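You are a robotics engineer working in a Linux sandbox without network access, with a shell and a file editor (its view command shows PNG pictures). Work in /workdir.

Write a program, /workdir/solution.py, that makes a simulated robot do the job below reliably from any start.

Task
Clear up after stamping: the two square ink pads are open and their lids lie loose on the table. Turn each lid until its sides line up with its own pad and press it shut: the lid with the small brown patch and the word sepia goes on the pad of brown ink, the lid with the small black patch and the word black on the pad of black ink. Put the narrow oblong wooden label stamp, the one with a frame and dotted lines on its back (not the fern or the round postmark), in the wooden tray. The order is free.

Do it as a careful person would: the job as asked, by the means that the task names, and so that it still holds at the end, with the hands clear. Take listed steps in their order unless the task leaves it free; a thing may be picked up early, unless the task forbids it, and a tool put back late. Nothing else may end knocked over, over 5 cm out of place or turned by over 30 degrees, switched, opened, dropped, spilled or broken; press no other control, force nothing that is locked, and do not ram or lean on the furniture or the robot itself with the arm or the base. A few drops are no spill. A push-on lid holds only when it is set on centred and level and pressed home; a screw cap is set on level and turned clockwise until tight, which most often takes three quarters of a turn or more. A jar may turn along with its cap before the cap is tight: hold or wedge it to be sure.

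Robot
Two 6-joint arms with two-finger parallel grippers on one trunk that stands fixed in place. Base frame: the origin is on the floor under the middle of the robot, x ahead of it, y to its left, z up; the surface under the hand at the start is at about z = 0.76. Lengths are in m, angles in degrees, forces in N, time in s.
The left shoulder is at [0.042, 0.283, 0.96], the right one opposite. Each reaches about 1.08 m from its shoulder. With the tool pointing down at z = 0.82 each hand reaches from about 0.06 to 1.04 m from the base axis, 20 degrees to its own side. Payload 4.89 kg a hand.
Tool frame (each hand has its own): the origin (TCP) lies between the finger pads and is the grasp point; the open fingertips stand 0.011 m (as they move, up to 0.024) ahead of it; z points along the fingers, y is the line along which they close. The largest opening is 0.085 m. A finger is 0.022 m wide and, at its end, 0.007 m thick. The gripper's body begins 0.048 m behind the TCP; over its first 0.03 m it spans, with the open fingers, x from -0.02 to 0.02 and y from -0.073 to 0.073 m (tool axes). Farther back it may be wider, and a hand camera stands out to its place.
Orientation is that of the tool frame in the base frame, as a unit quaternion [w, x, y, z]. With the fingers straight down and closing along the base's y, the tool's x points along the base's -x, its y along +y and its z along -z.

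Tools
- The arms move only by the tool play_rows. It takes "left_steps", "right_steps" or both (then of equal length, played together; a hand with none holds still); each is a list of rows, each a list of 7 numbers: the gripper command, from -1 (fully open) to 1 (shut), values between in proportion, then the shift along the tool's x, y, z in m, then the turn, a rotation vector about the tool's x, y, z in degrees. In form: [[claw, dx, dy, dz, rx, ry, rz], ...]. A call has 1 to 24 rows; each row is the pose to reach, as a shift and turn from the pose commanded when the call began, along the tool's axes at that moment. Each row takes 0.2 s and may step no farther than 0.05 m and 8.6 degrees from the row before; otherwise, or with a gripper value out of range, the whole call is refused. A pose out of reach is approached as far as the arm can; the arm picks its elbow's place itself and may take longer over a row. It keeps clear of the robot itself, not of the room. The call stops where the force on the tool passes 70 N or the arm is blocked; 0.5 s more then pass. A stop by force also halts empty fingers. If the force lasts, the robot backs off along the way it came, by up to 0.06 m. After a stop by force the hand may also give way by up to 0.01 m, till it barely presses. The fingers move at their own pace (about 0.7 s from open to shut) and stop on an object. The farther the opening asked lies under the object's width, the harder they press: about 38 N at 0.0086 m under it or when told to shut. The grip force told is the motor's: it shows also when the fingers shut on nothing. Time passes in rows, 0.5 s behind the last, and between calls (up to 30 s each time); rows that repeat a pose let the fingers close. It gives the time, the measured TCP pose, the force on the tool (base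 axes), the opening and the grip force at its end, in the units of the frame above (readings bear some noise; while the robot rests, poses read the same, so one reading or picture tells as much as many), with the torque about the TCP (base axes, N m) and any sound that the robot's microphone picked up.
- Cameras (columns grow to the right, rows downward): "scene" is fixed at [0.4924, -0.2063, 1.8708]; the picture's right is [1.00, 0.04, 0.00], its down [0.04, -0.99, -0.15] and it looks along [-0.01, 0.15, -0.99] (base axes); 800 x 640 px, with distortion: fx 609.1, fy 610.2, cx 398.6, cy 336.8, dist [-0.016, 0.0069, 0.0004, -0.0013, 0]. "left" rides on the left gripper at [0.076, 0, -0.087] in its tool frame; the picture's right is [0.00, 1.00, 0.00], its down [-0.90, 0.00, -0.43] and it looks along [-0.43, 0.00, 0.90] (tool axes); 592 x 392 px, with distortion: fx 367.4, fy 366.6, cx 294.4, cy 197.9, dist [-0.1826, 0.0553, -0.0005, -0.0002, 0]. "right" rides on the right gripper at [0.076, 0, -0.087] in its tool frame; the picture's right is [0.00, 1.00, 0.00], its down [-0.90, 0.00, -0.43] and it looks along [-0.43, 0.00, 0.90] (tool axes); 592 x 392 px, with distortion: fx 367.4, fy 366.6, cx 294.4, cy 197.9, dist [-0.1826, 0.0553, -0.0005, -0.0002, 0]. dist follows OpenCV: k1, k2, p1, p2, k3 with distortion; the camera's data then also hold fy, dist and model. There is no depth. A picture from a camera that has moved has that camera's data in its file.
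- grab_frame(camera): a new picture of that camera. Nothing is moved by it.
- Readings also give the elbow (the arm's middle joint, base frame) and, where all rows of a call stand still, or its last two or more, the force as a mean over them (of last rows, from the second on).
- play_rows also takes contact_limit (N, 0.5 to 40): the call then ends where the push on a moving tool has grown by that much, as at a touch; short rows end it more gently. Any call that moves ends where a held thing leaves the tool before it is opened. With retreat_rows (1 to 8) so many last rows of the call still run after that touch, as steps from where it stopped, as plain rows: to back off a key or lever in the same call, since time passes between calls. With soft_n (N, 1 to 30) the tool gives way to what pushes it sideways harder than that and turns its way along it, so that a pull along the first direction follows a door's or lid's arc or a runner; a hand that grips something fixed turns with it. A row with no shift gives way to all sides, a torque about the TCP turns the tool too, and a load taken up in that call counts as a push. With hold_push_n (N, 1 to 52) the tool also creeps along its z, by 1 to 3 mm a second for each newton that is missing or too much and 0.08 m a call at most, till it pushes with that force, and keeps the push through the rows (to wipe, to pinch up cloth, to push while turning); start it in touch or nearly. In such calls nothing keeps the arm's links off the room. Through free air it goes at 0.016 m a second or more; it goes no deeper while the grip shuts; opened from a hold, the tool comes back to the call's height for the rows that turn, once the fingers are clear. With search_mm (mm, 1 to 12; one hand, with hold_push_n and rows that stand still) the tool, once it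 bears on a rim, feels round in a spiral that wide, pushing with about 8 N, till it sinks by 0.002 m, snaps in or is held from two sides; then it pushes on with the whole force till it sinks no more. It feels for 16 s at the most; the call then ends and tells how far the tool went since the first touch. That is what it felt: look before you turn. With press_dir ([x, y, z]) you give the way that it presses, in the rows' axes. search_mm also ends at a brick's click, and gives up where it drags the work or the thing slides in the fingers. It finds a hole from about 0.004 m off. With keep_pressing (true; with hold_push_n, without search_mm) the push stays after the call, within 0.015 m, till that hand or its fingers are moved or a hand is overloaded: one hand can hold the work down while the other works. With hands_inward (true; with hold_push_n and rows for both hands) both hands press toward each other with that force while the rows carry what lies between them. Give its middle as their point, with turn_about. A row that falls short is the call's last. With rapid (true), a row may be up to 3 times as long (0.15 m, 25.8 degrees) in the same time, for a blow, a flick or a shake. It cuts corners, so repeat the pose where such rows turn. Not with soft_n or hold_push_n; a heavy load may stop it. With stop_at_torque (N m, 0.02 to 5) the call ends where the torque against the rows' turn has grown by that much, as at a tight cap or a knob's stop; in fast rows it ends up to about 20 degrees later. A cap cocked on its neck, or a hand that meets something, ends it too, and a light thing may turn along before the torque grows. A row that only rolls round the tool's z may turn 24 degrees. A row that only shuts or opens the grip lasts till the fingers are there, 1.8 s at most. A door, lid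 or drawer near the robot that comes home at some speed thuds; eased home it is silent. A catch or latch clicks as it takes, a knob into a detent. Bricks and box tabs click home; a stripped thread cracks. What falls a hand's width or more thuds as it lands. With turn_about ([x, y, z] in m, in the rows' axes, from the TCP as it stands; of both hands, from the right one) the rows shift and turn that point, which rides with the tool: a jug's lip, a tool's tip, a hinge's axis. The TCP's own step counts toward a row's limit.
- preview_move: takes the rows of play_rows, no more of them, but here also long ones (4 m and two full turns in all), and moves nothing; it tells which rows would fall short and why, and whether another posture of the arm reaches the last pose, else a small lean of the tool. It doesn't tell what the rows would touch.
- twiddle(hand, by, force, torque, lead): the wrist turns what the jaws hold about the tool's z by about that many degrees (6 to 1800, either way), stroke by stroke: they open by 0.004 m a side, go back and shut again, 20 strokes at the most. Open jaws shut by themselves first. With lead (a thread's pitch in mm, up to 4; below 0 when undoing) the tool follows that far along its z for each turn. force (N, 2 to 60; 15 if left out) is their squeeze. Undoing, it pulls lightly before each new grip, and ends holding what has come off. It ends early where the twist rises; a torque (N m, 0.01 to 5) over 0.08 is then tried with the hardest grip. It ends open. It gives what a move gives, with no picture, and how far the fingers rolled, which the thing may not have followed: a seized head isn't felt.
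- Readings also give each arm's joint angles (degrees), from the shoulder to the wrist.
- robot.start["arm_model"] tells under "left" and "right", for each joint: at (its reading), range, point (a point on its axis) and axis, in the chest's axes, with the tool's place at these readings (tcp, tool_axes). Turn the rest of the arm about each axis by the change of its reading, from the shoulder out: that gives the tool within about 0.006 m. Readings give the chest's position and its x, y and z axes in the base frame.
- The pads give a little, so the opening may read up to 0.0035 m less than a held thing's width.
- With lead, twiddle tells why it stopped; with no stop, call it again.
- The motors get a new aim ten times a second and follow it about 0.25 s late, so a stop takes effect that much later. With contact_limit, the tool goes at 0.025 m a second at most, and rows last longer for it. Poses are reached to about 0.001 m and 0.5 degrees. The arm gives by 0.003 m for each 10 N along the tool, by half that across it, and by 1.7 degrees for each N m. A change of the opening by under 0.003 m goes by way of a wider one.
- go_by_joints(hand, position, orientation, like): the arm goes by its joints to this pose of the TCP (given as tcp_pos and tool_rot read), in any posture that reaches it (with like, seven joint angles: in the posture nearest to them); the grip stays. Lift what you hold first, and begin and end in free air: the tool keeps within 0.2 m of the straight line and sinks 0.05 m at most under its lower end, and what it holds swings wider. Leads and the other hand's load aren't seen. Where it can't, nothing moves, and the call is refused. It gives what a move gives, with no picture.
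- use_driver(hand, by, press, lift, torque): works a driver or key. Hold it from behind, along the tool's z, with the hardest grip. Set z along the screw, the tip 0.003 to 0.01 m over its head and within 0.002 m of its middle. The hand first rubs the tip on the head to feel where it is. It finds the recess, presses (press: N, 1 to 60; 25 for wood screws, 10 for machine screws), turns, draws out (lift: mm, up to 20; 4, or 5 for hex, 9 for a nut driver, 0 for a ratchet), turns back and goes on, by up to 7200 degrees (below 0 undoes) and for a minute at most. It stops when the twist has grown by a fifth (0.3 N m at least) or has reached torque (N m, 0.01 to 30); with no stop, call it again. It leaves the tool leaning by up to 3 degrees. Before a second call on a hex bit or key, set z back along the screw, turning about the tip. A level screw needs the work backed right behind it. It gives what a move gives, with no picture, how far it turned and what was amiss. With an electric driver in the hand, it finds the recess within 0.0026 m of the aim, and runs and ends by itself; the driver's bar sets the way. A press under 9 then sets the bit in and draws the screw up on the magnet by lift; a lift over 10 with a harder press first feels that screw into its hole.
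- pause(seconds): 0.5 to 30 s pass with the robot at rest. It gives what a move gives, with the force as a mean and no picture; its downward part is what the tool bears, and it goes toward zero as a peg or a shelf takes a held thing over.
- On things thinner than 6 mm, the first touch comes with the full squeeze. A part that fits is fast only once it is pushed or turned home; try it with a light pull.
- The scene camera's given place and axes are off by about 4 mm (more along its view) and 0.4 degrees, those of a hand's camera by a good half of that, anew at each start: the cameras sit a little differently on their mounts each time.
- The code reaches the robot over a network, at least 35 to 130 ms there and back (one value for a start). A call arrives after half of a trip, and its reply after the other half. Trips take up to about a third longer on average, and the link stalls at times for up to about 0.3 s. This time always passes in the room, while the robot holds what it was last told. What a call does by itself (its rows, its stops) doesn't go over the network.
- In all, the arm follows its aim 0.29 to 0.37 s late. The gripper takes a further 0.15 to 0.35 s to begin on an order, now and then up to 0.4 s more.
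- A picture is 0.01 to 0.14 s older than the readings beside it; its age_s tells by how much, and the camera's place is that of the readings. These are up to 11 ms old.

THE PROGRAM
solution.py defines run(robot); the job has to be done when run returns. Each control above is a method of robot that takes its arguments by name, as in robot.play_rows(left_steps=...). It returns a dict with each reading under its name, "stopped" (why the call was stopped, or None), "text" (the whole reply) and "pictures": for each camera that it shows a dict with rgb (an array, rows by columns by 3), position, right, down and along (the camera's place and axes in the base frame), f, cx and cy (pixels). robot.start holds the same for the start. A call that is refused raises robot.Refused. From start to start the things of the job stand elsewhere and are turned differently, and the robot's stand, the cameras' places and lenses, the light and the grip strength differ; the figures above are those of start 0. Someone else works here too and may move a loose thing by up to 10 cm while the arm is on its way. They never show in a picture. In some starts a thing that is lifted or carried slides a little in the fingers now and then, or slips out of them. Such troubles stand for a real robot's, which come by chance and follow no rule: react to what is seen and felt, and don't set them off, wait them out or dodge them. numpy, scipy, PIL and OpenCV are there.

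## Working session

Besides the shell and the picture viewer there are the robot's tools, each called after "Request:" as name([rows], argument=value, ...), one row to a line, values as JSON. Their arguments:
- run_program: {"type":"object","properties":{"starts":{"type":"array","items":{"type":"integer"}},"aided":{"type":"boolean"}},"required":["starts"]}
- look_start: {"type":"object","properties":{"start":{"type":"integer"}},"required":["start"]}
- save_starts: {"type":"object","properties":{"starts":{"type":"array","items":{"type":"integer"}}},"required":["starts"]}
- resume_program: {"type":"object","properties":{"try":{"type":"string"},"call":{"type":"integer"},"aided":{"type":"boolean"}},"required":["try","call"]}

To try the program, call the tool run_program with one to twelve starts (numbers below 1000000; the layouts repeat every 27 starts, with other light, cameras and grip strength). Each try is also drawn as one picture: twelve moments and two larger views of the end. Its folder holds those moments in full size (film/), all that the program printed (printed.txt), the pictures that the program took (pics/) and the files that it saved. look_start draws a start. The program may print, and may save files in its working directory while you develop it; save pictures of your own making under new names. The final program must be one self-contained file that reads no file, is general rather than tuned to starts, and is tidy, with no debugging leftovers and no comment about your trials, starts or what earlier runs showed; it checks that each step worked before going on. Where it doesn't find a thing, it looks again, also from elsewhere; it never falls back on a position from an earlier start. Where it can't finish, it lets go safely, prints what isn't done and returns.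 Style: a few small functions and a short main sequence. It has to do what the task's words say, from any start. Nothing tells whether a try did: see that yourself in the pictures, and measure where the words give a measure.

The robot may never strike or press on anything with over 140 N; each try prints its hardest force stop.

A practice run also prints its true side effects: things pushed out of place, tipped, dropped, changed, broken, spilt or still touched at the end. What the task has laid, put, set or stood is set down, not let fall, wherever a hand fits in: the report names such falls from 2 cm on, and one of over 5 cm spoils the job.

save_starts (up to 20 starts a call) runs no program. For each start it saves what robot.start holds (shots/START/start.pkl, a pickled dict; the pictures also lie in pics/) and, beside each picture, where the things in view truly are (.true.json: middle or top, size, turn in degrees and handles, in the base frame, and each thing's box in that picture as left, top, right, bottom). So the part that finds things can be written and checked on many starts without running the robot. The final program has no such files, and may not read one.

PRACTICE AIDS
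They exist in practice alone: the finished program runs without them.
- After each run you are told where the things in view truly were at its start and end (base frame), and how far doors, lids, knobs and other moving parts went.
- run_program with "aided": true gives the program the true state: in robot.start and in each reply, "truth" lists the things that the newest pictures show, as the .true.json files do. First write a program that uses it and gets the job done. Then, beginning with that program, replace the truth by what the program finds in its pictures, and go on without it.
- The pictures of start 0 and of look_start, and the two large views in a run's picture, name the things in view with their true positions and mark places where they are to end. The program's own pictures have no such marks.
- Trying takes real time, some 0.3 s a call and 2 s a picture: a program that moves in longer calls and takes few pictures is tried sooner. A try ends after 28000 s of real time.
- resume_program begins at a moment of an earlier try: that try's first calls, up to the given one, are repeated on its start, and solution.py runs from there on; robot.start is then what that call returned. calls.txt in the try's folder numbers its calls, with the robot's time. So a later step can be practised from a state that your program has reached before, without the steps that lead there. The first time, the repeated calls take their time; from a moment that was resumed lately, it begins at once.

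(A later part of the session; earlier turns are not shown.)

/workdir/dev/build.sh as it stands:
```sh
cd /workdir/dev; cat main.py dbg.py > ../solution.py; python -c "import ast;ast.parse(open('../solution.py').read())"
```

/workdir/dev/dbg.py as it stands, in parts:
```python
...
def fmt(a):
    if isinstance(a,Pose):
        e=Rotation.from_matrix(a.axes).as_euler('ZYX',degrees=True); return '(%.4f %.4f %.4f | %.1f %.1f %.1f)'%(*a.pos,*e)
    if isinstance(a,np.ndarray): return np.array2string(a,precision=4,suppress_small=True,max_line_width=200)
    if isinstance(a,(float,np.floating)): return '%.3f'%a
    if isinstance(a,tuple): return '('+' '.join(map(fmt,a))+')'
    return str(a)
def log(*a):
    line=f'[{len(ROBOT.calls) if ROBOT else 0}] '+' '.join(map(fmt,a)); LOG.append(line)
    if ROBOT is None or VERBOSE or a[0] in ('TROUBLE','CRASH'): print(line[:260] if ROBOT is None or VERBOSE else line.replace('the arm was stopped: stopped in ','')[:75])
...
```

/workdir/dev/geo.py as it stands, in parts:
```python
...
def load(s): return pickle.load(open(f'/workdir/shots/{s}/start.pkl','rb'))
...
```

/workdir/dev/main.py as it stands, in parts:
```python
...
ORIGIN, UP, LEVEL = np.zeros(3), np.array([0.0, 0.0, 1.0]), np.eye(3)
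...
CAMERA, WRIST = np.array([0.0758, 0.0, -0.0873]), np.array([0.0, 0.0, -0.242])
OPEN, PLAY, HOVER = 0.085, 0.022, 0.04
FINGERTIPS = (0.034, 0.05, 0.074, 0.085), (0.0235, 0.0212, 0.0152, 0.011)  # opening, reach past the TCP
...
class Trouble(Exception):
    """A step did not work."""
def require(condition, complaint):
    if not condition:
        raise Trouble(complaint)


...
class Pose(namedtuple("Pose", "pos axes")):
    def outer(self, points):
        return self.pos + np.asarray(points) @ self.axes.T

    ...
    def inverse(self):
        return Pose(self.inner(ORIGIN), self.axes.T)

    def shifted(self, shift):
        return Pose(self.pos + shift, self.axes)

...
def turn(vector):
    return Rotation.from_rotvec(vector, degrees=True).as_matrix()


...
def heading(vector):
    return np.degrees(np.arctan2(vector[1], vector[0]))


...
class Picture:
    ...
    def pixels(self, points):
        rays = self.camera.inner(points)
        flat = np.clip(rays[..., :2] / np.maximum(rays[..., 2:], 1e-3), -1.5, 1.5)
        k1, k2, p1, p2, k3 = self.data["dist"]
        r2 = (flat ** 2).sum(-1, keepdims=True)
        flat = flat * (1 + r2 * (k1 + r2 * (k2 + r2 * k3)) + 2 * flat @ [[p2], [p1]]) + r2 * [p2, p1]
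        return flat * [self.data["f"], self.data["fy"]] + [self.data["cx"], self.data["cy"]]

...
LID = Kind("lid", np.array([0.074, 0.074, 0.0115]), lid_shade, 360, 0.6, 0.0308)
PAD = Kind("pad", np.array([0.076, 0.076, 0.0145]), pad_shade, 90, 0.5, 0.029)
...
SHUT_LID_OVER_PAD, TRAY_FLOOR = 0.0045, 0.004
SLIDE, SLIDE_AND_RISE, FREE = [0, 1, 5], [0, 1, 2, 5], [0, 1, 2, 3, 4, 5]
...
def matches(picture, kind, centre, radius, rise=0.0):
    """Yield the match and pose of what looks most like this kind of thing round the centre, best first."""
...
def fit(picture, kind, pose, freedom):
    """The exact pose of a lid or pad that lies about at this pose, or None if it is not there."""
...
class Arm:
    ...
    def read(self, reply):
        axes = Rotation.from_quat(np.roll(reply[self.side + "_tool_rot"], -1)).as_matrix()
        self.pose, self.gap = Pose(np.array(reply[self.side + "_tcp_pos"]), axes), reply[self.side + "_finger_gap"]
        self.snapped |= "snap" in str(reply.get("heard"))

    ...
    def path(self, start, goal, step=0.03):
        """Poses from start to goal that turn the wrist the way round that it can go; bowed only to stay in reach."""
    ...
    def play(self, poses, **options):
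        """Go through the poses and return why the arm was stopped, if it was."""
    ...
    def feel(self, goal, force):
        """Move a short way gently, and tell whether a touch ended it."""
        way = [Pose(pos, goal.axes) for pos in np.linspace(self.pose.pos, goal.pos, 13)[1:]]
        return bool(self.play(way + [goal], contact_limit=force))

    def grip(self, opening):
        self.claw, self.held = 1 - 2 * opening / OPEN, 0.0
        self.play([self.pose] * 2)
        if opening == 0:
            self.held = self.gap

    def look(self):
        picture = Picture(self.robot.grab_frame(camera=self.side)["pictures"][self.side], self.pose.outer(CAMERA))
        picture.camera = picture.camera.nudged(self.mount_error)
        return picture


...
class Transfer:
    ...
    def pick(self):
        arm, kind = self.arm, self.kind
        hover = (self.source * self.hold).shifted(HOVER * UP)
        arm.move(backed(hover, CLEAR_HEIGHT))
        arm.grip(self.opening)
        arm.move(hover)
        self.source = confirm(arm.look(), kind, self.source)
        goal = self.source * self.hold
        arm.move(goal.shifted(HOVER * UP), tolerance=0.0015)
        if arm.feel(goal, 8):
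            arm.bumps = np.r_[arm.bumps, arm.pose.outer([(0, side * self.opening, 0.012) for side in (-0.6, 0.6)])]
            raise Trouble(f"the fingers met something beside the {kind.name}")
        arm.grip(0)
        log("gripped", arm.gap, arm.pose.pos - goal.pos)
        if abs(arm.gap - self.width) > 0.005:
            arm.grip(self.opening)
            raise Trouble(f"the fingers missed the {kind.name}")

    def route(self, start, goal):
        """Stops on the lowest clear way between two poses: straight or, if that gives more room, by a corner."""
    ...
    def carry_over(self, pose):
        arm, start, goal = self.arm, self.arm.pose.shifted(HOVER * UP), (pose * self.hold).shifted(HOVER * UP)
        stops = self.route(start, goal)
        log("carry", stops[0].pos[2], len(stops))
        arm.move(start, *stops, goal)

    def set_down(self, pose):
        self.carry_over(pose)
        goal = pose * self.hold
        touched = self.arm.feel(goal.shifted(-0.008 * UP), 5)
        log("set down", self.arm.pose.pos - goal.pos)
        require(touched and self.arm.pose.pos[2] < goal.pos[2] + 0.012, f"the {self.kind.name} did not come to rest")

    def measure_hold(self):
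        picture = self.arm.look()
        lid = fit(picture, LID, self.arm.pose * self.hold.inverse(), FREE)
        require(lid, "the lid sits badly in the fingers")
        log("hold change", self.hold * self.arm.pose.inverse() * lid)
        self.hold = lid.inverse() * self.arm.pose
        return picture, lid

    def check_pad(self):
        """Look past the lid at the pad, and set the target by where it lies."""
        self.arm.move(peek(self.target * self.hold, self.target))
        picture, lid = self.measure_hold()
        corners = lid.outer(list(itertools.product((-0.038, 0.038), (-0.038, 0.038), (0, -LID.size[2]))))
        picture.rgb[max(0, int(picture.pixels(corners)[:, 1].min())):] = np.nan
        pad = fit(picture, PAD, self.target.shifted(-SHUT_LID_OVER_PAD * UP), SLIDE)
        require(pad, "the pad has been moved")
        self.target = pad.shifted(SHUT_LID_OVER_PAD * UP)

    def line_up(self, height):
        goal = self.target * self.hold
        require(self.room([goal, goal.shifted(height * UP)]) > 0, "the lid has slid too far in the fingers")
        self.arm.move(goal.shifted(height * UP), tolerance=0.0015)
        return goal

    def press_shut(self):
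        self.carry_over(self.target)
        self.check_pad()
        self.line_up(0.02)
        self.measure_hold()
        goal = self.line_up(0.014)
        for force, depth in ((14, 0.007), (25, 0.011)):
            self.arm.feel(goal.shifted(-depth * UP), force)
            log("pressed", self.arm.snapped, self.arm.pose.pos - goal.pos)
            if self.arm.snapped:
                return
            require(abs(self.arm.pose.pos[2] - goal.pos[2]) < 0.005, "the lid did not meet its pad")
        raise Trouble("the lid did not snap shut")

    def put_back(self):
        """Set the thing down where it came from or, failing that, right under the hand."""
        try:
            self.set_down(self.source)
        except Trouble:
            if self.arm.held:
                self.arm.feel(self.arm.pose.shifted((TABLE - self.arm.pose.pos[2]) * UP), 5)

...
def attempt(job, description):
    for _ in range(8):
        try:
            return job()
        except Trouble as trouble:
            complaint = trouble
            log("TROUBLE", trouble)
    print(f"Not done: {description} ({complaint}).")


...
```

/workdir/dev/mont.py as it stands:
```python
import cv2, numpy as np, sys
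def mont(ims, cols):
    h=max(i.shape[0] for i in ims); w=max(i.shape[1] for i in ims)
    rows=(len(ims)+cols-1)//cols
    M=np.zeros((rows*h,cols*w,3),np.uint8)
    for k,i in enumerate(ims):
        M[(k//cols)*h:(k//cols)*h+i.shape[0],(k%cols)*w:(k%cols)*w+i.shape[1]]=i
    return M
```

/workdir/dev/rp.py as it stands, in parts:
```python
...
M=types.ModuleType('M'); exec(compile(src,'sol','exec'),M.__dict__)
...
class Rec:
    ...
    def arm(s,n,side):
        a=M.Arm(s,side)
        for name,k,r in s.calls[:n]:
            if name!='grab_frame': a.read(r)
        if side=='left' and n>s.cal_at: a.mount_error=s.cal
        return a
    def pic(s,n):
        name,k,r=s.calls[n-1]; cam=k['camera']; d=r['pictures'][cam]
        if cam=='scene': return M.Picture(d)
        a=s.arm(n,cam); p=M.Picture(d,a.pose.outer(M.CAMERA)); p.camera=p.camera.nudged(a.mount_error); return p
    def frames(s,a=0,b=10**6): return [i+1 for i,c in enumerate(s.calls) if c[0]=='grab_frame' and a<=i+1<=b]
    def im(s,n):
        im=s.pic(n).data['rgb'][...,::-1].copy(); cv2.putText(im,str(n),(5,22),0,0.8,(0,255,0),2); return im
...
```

View /workdir/dev/m1.png

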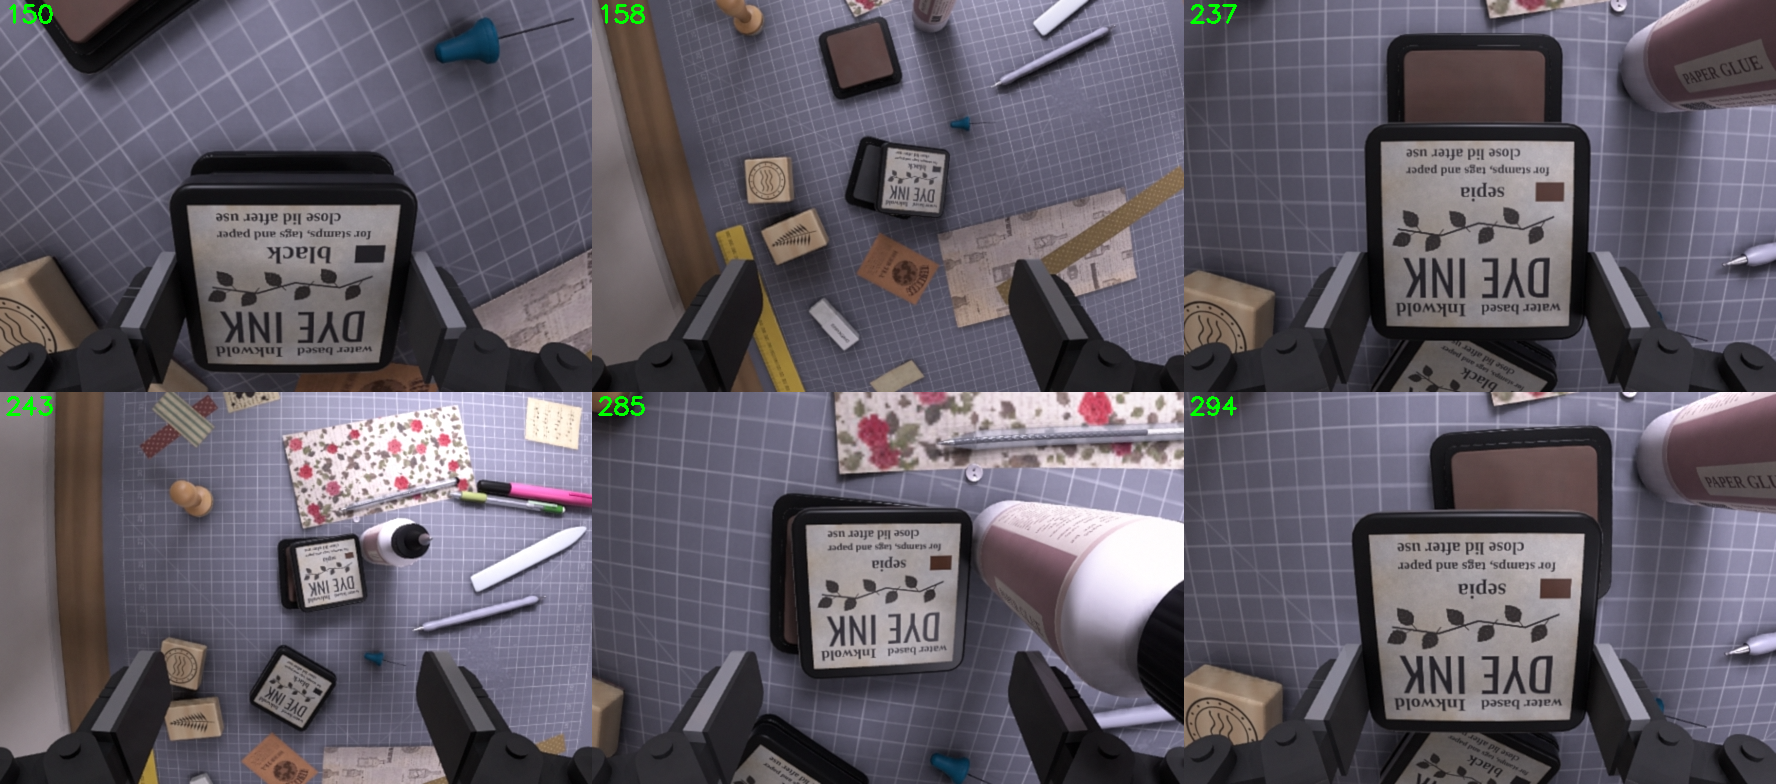

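```bash
cd /workdir/dev; sh_() { grep -v -E "match|ink |miss inf" ../runs/$1/log.txt | awk -F'[][]' -v a=$2 -v b=$3 '$2>=a && $2<=b' | cut -c1-150 | uniq; echo; }; sh_ 015_start55 25 50; sh_ 015_start69 95 128; sh_ 015_start77 285 335; python - <<'E'
from rp import *
for name,side,ns in (('015_start55','right',range(33,46)),('015_start77','left',range(300,314)),('015_start59','left',range(166,174))):
  R=Rec(name); print(name)
  for n in ns:
    nm,k,r=R.calls[n-1]
    if nm!='grab_frame': print(n,r[side+'_tcp_pos'],r[side+'_finger_gap'],r[side+'_grasp_force'],r[side+'_ft_force'],r[side+'_ft_torque'],str(r['stopped'])[:60],r.get('heard'))
E
```

```text
[28] confirm 0.777 (0.3866 -0.0721 0.7850 | 42.0 0.0 0.0)
[31] gripped 0.034 [0.0002 0.0004 0.    ]
[31] carry 0.855 2
[36] reply stopped in row 9 (right hand): the force on the tool changed by as muc None
[36] set down [0.0017 0.0003 0.0143]
[36] abandon the label stamp did not come to rest
[36] carry 0.855 2
[41] reply stopped in row 9 (right hand): the force on the tool changed by as muc None
[41] set down [0.001  0.0004 0.014 ]
[42] reply stopped in row 3 (right hand): the force on the tool changed by as muc None
[46] TROUBLE the label stamp did not come to rest

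[96] fit lid (0.5599 0.1493 0.7724 | -55.0 0.1 -0.2) 96 1.000 0.029
[99] gripped 0.074 [ 0.0005  0.0011 -0.0001]
[99] carry 0.855 2
[105] fit lid (0.9606 0.1657 0.8148 | 2.1 -5.6 5.0) 96 0.667 0.135
[105] abandon the lid sits badly in the fingers
[105] carry 0.866 2
[110] reply stopped in row 11 (left hand): the force on the tool changed by as muc None
[110] set down [-0.      0.0004  0.0062]
[114] TROUBLE the lid sits badly in the fingers
[116] fit lid (0.5597 0.1492 0.7717 | -54.6 0.0 0.0) 96 1.000 0.063
[118] fit pad (0.9184 0.1674 0.7745 | 88.6 0.0 0.0) 96 1.000 0.176

[288] fit lid (0.6822 0.1643 0.7733 | 18.9 0.1 0.1) 96 1.000 0.025
[291] gripped 0.074 [-0.0008 -0.0004 -0.0008]
[291] carry 0.855 3
[298] fit lid (0.8669 0.0890 0.8187 | 121.6 -0.4 0.5) 96 0.990 0.023
[298] hold change (0.0011 -0.0004 0.0007 | -0.1 -0.4 0.4)
[298] fit pad (0.8933 0.0458 0.7745 | 121.4 0.0 0.0) 65 1.000 0.044
[299] miss 0.002 (0.8921 0.0469 0.8051 | -58.6 -10.4 -179.6) (0.8939 0.0483 0.8057 | -58.9 -10.3 -179.2) (0.769 -13.810 135.713)
[301] fit lid (0.8934 0.0459 0.7988 | 121.3 0.3 0.0) 96 1.000 0.023
[301] hold change (-0.0000 -0.0000 -0.0000 | 0.0 0.0 -0.0)
[303] reply stopped in row 13 (left hand): the force on the tool changed by as muc None
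[303] pressed False [ 0.     -0.0022  0.0018]
[304] pressed False [ 0.0006 -0.0014 -0.0012]
[304] abandon the lid did not snap shut
[304] carry 0.855 3
[305] miss 0.010 (0.8927 0.0455 0.8239 | -58.9 -10.8 -179.6) (0.8926 0.0460 0.8142 | -58.8 -10.4 -179.8) (0.771 -13.807 135.473)
[311] reply stopped in row 12 (left hand): the force on the tool changed by as muc None
[311] set down [ 0.0006 -0.0007 -0.0003]
[315] TROUBLE the lid did not snap shut
[317] fit lid (0.6827 0.1644 0.7737 | 18.9 0.0 0.0) 96 1.000 0.052
[319] fit pad (0.8949 0.0480 0.7745 | 30.6 0.0 0.0) 96 1.000 0.053
[335] plan 30 (-10 0 0.024 0.007)

015_start55
33 [0.3885, -0.0682, 0.8543] 0.0339 37.0 [-0.1, 0.5, -1.5] [-0.01, 0.01, 0.01] None None
34 [0.3516, -0.3642, 0.8556] 0.0339 39.2 [-0.6, -0.1, -0.1] [-0.01, 0.01, -0.03] None None
35 [0.3509, -0.3626, 0.8357] 0.0339 39.8 [0.0, 0.0, -1.7] [-0.02, 0.0, 0.0] None None
36 [0.3525, -0.3628, 0.8097] 0.0339 39.9 [-0.4, -0.2, 0.1] [-0.02, -0.03, 0.01] stopped in row 9 (right hand): the force on the tool changed None
37 [0.3507, -0.3615, 0.8495] 0.0339 39.5 [0.1, 0.1, -1.0] [-0.02, 0.04, -0.01] None None
38 [0.3537, -0.363, 0.8548] 0.0339 39.7 [0.5, 0.3, -0.2] [0.0, 0.02, -0.01] None None
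39 [0.389, -0.0684, 0.8556] 0.0339 40.1 [-0.1, -0.2, -0.8] [0.04, 0.01, -0.03] None None
40 [0.3876, -0.0715, 0.8311] 0.0339 39.5 [-0.3, 0.0, -0.8] [-0.01, 0.03, 0.01] None None
41 [0.3892, -0.0703, 0.8054] 0.0339 39.9 [0.1, -0.1, 0.6] [-0.01, 0.0, -0.02] stopped in row 9 (right hand): the force on the tool changed None
42 [0.3892, -0.0703, 0.805] 0.0339 39.7 [0.8, 0.4, 0.7] [-0.01, 0.03, -0.02] stopped in row 3 (right hand): the force on the tool changed None
43 [0.3892, -0.0704, 0.8051] 0.056 0.1 [0.1, 0.2, 0.3] [-0.05, 0.0, -0.01] None None
44 [0.3892, -0.0716, 0.8441] 0.056 0.1 [0.0, -0.7, 0.1] [-0.03, 0.02, -0.03] None None
45 [0.397, -0.0611, 0.9926] 0.056 0.0 [0.3, -0.2, 0.5] [0.0, -0.01, 0.01] None None
015_start77
300 [0.8922, 0.047, 0.8049] 0.074 19.9 [-0.7, 0.6, -1.1] [-0.01, -0.01, 0.03] None None
302 [0.892, 0.0463, 0.7995] 0.074 20.0 [0.4, 0.1, -0.6] [-0.02, -0.01, -0.01] None None
303 [0.8921, 0.0447, 0.7869] 0.074 20.3 [0.6, -0.8, 1.8] [-0.04, -0.05, -0.01] stopped in row 13 (left hand): the force on the tool changed None
304 [0.8927, 0.0455, 0.7839] 0.0747 19.4 [0.0, -2.8, 16.5] [-0.03, 0.08, 0.02] None None
305 [0.8926, 0.046, 0.8142] 0.074 19.5 [0.2, 0.2, 0.8] [-0.02, -0.02, 0.01] None None
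306 [0.8921, 0.0453, 0.8232] 0.074 19.7 [0.3, 0.2, -0.9] [-0.02, -0.03, -0.02] None None
307 [0.8884, 0.0507, 0.8556] 0.074 19.7 [-0.6, -0.2, -1.1] [0.01, -0.02, -0.01] None None
308 [0.7668, 0.2967, 0.8541] 0.074 19.8 [1.2, 0.6, -0.1] [-0.01, -0.01, -0.01] None None
309 [0.6867, 0.1684, 0.8549] 0.074 19.7 [1.1, 0.1, -1.4] [-0.04, 0.0, -0.01] None None
310 [0.6844, 0.1662, 0.8195] 0.074 19.4 [0.6, 0.2, 0.1] [0.04, 0.03, -0.04] None None
311 [0.6841, 0.1646, 0.7791] 0.074 20.3 [0.1, 0.4, 1.2] [-0.02, 0.01, 0.03] stopped in row 12 (left hand): the force on the tool changed None
312 [0.684, 0.1646, 0.7791] 0.0852 0.0 [0.6, -0.2, -1.1] [0.02, -0.04, -0.01] None None
313 [0.6855, 0.1652, 0.8203] 0.0852 0.2 [0.3, 0.2, -0.2] [0.02, 0.0, -0.03] None None
015_start59
167 [0.8683, -0.0146, 0.8011] 0.0741 41.4 [-0.6, -1.1, -0.3] [0.0, -0.01, 0.0] None None
168 [0.8699, -0.0151, 0.7898] 0.0741 40.7 [0.7, 0.2, 1.1] [-0.01, -0.02, 0.02] stopped in row 13 (left hand): the force on the tool changed None
169 [0.8708, -0.0156, 0.7871] 0.0741 41.0 [1.5, -2.2, 19.2] [0.12, 0.04, 0.02] None snap
170 [0.8706, -0.0156, 0.7865] 0.0852 0.0 [0.4, -0.2, -0.8] [0.01, 0.0, 0.02] None None
171 [0.869, -0.0157, 0.814] 0.0852 0.0 [0.1, -0.2, -0.1] [0.01, 0.0, -0.01] None None
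172 [0.8709, -0.0155, 0.8266] 0.0852 0.0 [0.1, -0.2, -0.3] [0.0, 0.02, -0.04] None None
173 [0.8395, -0.009, 0.9903] 0.0852 0.0 [0.2, 0.3, -0.1] [0.0, 0.02, 0.01] None None
```

```bash
cd /workdir/dev; python - <<'E'
from rp import *
R=Rec('015_start69'); R2=Rec('015_start77'); R3=Rec('015_start55')
cv2.imwrite('m1.png',mont([R.im(105),R2.im(301),R3.im(R3.frames(46,60)[0])],3))
C=pickle.load(open('/workdir/runs/015_start69/carries.pkl','rb'))
c=[c for c in C if c['n']==99][0]; a=R.arm(105,'left'); p=R.pic(105)
g=a.pose*M.Pose(*c['hold']).inverse()
print(M.fmt(g))
q=M.fit(p,M.LID,g,M.FREE)
for dz in (-0.008,):
    q=M.fit(p,M.LID,g.shifted(dz*M.UP),M.FREE); print(M.fmt(g.inverse()*q) if q else None)
E
```

```text
(0.9572 0.1665 0.8186 | -1.5 -0.2 0.0)
[0] fit lid (0.9606 0.1657 0.8148 | 2.1 -5.6 5.0) 96 0.667 0.135
[0] fit lid (0.9583 0.1660 0.8126 | -1.5 4.2 0.2) 96 1.000 0.028
(0.0012 -0.0005 -0.0060 | 0.0 4.4 0.2)
```

View /workdir/dev/m1.png

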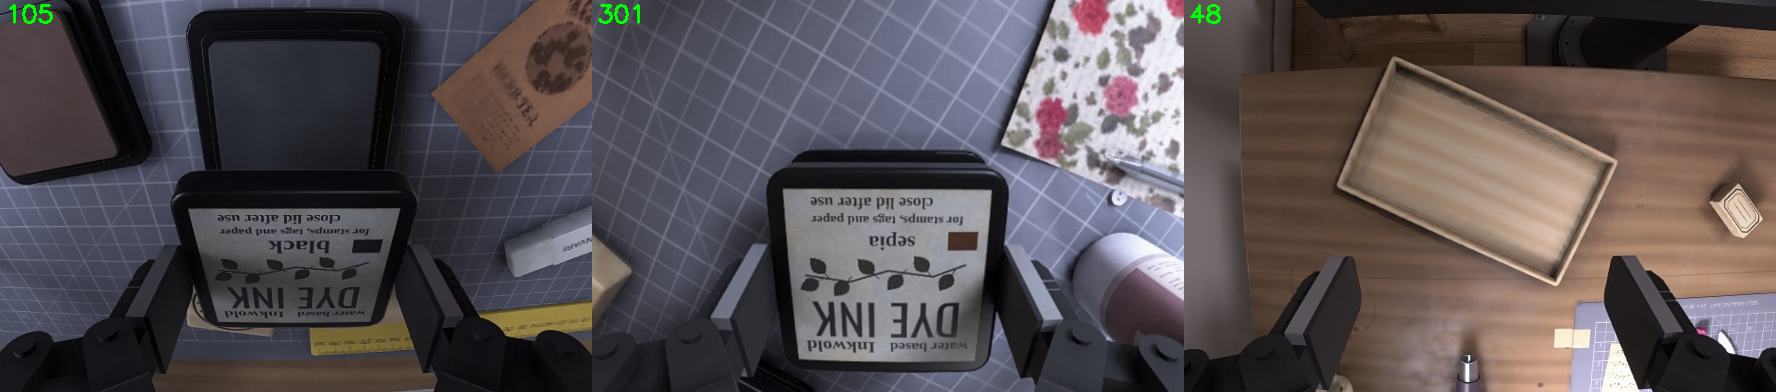

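```bash
cd /workdir/dev; cat > t13.py <<'E'
from rp import *
import glob,os
M.log=lambda *a:None
rng=np.random.default_rng(0)
def P(t):
    v=[float(x) for x in t.replace('|','').split()]; return M.Pose(np.array(v[:3]),M.Rotation.from_euler('ZYX',v[3:],degrees=True).as_matrix())
for d in sorted(glob.glob('/workdir/runs/015_*')):
    R=Rec(os.path.basename(d))
    for m in re.finditer(r'\[(\d+)\] fit lid \((.*?)\).*\n.*hold change.*\n(?:\[\1\] fit pad \((.*?)\).* ([\d.]+) [\d.]+\n|\[\1\] abandon)',R.log):
        p=R.pic(int(m[1])); lid=P(m[2]); pad=P(m[3]) if m[3] else last; last=pad
        corners = lid.outer(list(itertools.product((-0.038, 0.038), (-0.038, 0.038), (0, -M.LID.size[2]))))
        p.rgb[max(0, int(p.pixels(corners)[:, 1].min())):] = np.nan
        g=M.matches(p,M.PAD,pad.pos+[0.01,0.01,0],0.05); s,q=next(g)
        f=M.fit(p,M.PAD,M.Pose(q.pos,pad.axes),M.SLIDE)
        print(os.path.basename(d),m[1],m[4],'%.2f'%s,(q.pos-pad.pos)[:2],M.fmt(pad.inverse()*f) if f else None)
E
python t13.py
```

```text
015_start54 101 0.955 0.64 [0.0005 0.0005] (-0.0000 0.0000 0.0000 | -0.0 0.0 0.0)
015_start54 157 1.000 0.60 [0.0005 0.0005] (-0.0001 -0.0000 0.0000 | 0.0 0.0 0.0)
015_start55 144 1.000 0.67 [0.0005 0.0005] (-0.0000 -0.0000 0.0000 | 0.0 0.0 0.0)
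015_start55 205 1.000 0.57 [0.0005 0.0024] (0.0000 -0.0000 0.0000 | -0.0 0.0 0.0)
015_start59 105 0.984 0.69 [0.0005 0.0005] (-0.0000 -0.0000 0.0000 | -0.0 0.0 0.0)
015_start59 163 1.000 0.59 [0.0024 0.0005] (0.0000 -0.0000 0.0000 | -0.0 0.0 0.0)
015_start60 102 1.000 0.70 [-0.0014  0.0005] (-0.0000 -0.0000 0.0000 | -0.0 0.0 0.0)
015_start60 158 0.986 0.64 [0.0005 0.0024] (-0.0000 -0.0000 0.0000 | 0.0 0.0 0.0)
015_start64 108 0.970 0.68 [-0.0014  0.0005] (-0.0001 0.0000 0.0000 | -0.0 0.0 0.0)
015_start64 163 1.000 0.59 [-0.0014  0.0005] (0.0000 0.0000 0.0000 | 0.0 0.0 0.0)
015_start66 105 1.000 0.67 [0.0005 0.0005] (0.0000 -0.0000 0.0000 | -0.0 0.0 0.0)
015_start66 162 0.891 0.57 [0.0005 0.0024] (0.0000 0.0000 0.0000 | -0.0 0.0 0.0)
015_start69 149 0.969 0.67 [-0.0014  0.0005] (0.0000 0.0000 0.0000 | -0.0 0.0 0.0)
015_start69 205 1.000 0.68 [0.0005 0.0005] (-0.0000 0.0000 0.0000 | -0.0 0.0 0.0)
015_start74 104 1.000 0.68 [0.0005 0.0005] (0.0000 -0.0000 0.0000 | -0.0 0.0 0.0)
015_start74 160 1.000 0.68 [0.0005 0.0005] (-0.0000 -0.0000 0.0000 | -0.0 0.0 0.0)
015_start75 103 1.000 0.69 [0.0005 0.0005] (-0.0000 0.0000 0.0000 | -0.0 0.0 0.0)
015_start75 160 0.980 0.57 [0.0005 0.0024] (-0.0000 -0.0000 0.0000 | -0.0 0.0 0.0)
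015_start76 147 1.000 0.70 [0.0005 0.0005] (0.0001 0.0000 0.0000 | -0.0 0.0 0.0)
015_start76 179 1.000 0.68 [0.0005 0.0005] (0.0000 -0.0000 0.0000 | -0.0 0.0 0.0)
015_start76 237 1.000 0.61 [0.0005 0.0005] (-0.0000 0.0000 0.0000 | 0.0 0.0 0.0)
015_start76 294 0.650 0.57 [-0.0166 -0.0014] (-0.0001 0.0185 0.0000 | 0.3 0.0 0.0)
015_start76 327 0.643 0.58 [-0.0147 -0.0014] (0.0000 0.0165 0.0000 | -0.2 0.0 0.0)
015_start76 359 0.298 0.56 [-0.0052  0.0043] None
015_start76 392 0.571 0.56 [-0.0147 -0.0014] (0.0001 0.0159 0.0000 | -0.6 0.0 0.0)
015_start77 175 0.985 0.62 [0.0005 0.0005] (0.0000 -0.0000 0.0000 | -0.0 0.0 0.0)
015_start77 298 1.000 0.68 [0.0005 0.0005] (0.0000 -0.0000 0.0000 | -0.0 0.0 0.0)
015_start77 349 1.000 0.68 [0.0005 0.0005] (0.0000 0.0000 0.0000 | 0.0 0.0 0.0)
015_start83 143 1.000 0.67 [0.0005 0.0005] (-0.0000 -0.0001 0.0000 | 0.0 0.0 0.0)
015_start83 280 1.000 0.56 [0.0005 0.0005] (0.0000 -0.0000 0.0000 | 0.0 0.0 0.0)
```

```bash
cd /workdir/dev; python - <<'E'
s=open('main.py').read()
def rep(a,b):
    global s
    assert s.count(a)==1,a
    s=s.replace(a,b)
rep("OPEN, PLAY, HOVER = 0.085, 0.022, 0.04","OPEN, PLAY, SQUEEZE, HOVER = 0.085, 0.022, 0.014, 0.04")
rep('''        self.play([self.pose] * 2)
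        if opening == 0:
            self.held = self.gap
''','''        self.play([self.pose] * 2)
''')
rep('''        arm.grip(0)
''','''        arm.grip(self.width - SQUEEZE)
''')
rep('''            raise Trouble(f"the fingers missed the {kind.name}")
''','''            raise Trouble(f"the fingers missed the {kind.name}")
        arm.held = arm.gap
''')
rep("goal.pos[2] + 0.012, f","goal.pos[2] + 0.017, f")
rep('''        picture = self.arm.look()
        lid = fit(picture, LID, self.arm.pose * self.hold.inverse(), FREE)
''','''        picture, expected = self.arm.look(), self.arm.pose * self.hold.inverse()
        lid = fit(picture, LID, expected, FREE) or fit(picture, LID, expected.shifted(-0.008 * UP), FREE)
''')
rep('''        pad = fit(picture, PAD, self.target.shifted(-SHUT_LID_OVER_PAD * UP), SLIDE)
        require(pad, "the pad has been moved")
''','''        match, pad = next(matches(picture, PAD, self.target.pos, 0.06), (0, self.target))
        log("peek", match, pad)
        quarters = np.round(heading(self.target.axes[:, 0] @ pad.axes) / 90)
        pad = fit(picture, PAD, pad * Pose(ORIGIN, turn(90 * quarters * UP)), SLIDE)
        require(pad and match > 0.4, "the pad has been moved")
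''')
a=s.index("    def press_shut(self):"); b=s.index("    def put_back(self):")
s=s[:a]+'''    def press(self):
        """Push the lid down on its pad, and harder if it sits at the right height but has not snapped."""
        self.line_up(0.02)
        self.measure_hold()
        goal = self.line_up(0.014)
        for force, depth in ((14, 0.007), (25, 0.011)):
            self.arm.feel(goal.shifted(-depth * UP), force)
            log("pressed", self.arm.snapped, self.arm.pose.pos - goal.pos)
            if self.arm.snapped or abs(self.arm.pose.pos[2] - goal.pos[2]) > 0.005:
                return

    def press_shut(self):
        for _ in range(2):
            self.carry_over(self.target)
            self.check_pad()
            self.press()
            if self.arm.snapped:
                return
        raise Trouble("the lid did not snap shut")

'''+s[b:]
rep("for _ in range(8):","for _ in range(10):")
open('main.py','w').write(s)
E
cat > t13.py <<'E'
from rp import *
import glob,os
M.log=lambda *a:None
def P(t):
    v=[float(x) for x in t.replace('|','').split()]; return M.Pose(np.array(v[:3]),M.Rotation.from_euler('ZYX',v[3:],degrees=True).as_matrix())
S=[]
for d in sorted(glob.glob('/workdir/runs/01[235]_*')):
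    R=Rec(os.path.basename(d))
    for m in re.finditer(r'\[(\d+)\] fit lid \((.*?)\).*\n.*hold change.*\n(?:\[\1\] fit pad \((.*?)\).* ([\d.]+) [\d.]+\n)',R.log):
        p=R.pic(int(m[1])); lid=P(m[2]); T=P(m[3])
        corners = lid.outer(list(itertools.product((-0.038, 0.038), (-0.038, 0.038), (0, -M.LID.size[2]))))
        p.rgb[max(0, int(p.pixels(corners)[:, 1].min())):] = np.nan
        s,pad=next(M.matches(p,M.PAD,T.pos+[0.001,0.001,0],0.06))
        quarters = np.round(M.heading(T.axes[:, 0] @ pad.axes) / 90)
        f=M.fit(p,M.PAD,pad*M.Pose(M.ORIGIN,M.turn(90*quarters*M.UP)),M.SLIDE); S.append(s)
        e=T.inverse()*f if f else None
        if not f or np.abs(e.pos).max()>0.0004 or e.axes[0,0]<0.9999: print(os.path.basename(d),m[1],m[4],'%.2f'%s,M.fmt(T.inverse()*pad),M.fmt(e))
print(len(S),np.sort(S)[:6])
E
python t13.py
```

```text
013_start47 194 0.729 0.22 (0.0219 0.0048 0.0000 | 86.9 0.0 0.0) None
013_start47 227 0.729 0.22 (0.0200 0.0048 0.0000 | 83.9 0.0 0.0) None
013_start47 260 0.729 0.22 (0.0219 0.0067 0.0000 | 86.9 0.0 0.0) None
013_start47 293 0.729 0.22 (0.0219 0.0067 0.0000 | 86.9 0.0 0.0) None
015_start76 294 0.650 0.59 (0.0003 0.0180 0.0000 | -87.9 0.0 0.0) (-0.0001 0.0185 0.0000 | 0.3 0.0 0.0)
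015_start76 327 0.643 0.61 (0.0004 0.0161 0.0000 | -88.7 0.0 0.0) (0.0000 0.0165 0.0000 | -0.2 0.0 0.0)
015_start76 359 0.298 0.56 (0.0067 0.0002 0.0000 | -129.5 0.0 0.0) (0.0066 0.0024 0.0000 | -37.5 0.0 0.0)
015_start76 392 0.571 0.58 (0.0007 0.0161 0.0000 | -89.8 0.0 0.0) (0.0001 0.0159 0.0000 | -0.6 0.0 0.0)
81 [0.2165 0.2204 0.2204 0.2218 0.5582 0.5641]
```

```bash
cd /workdir/dev; sh build.sh; cp main.py main_016.py
```

```text
(no output)
```

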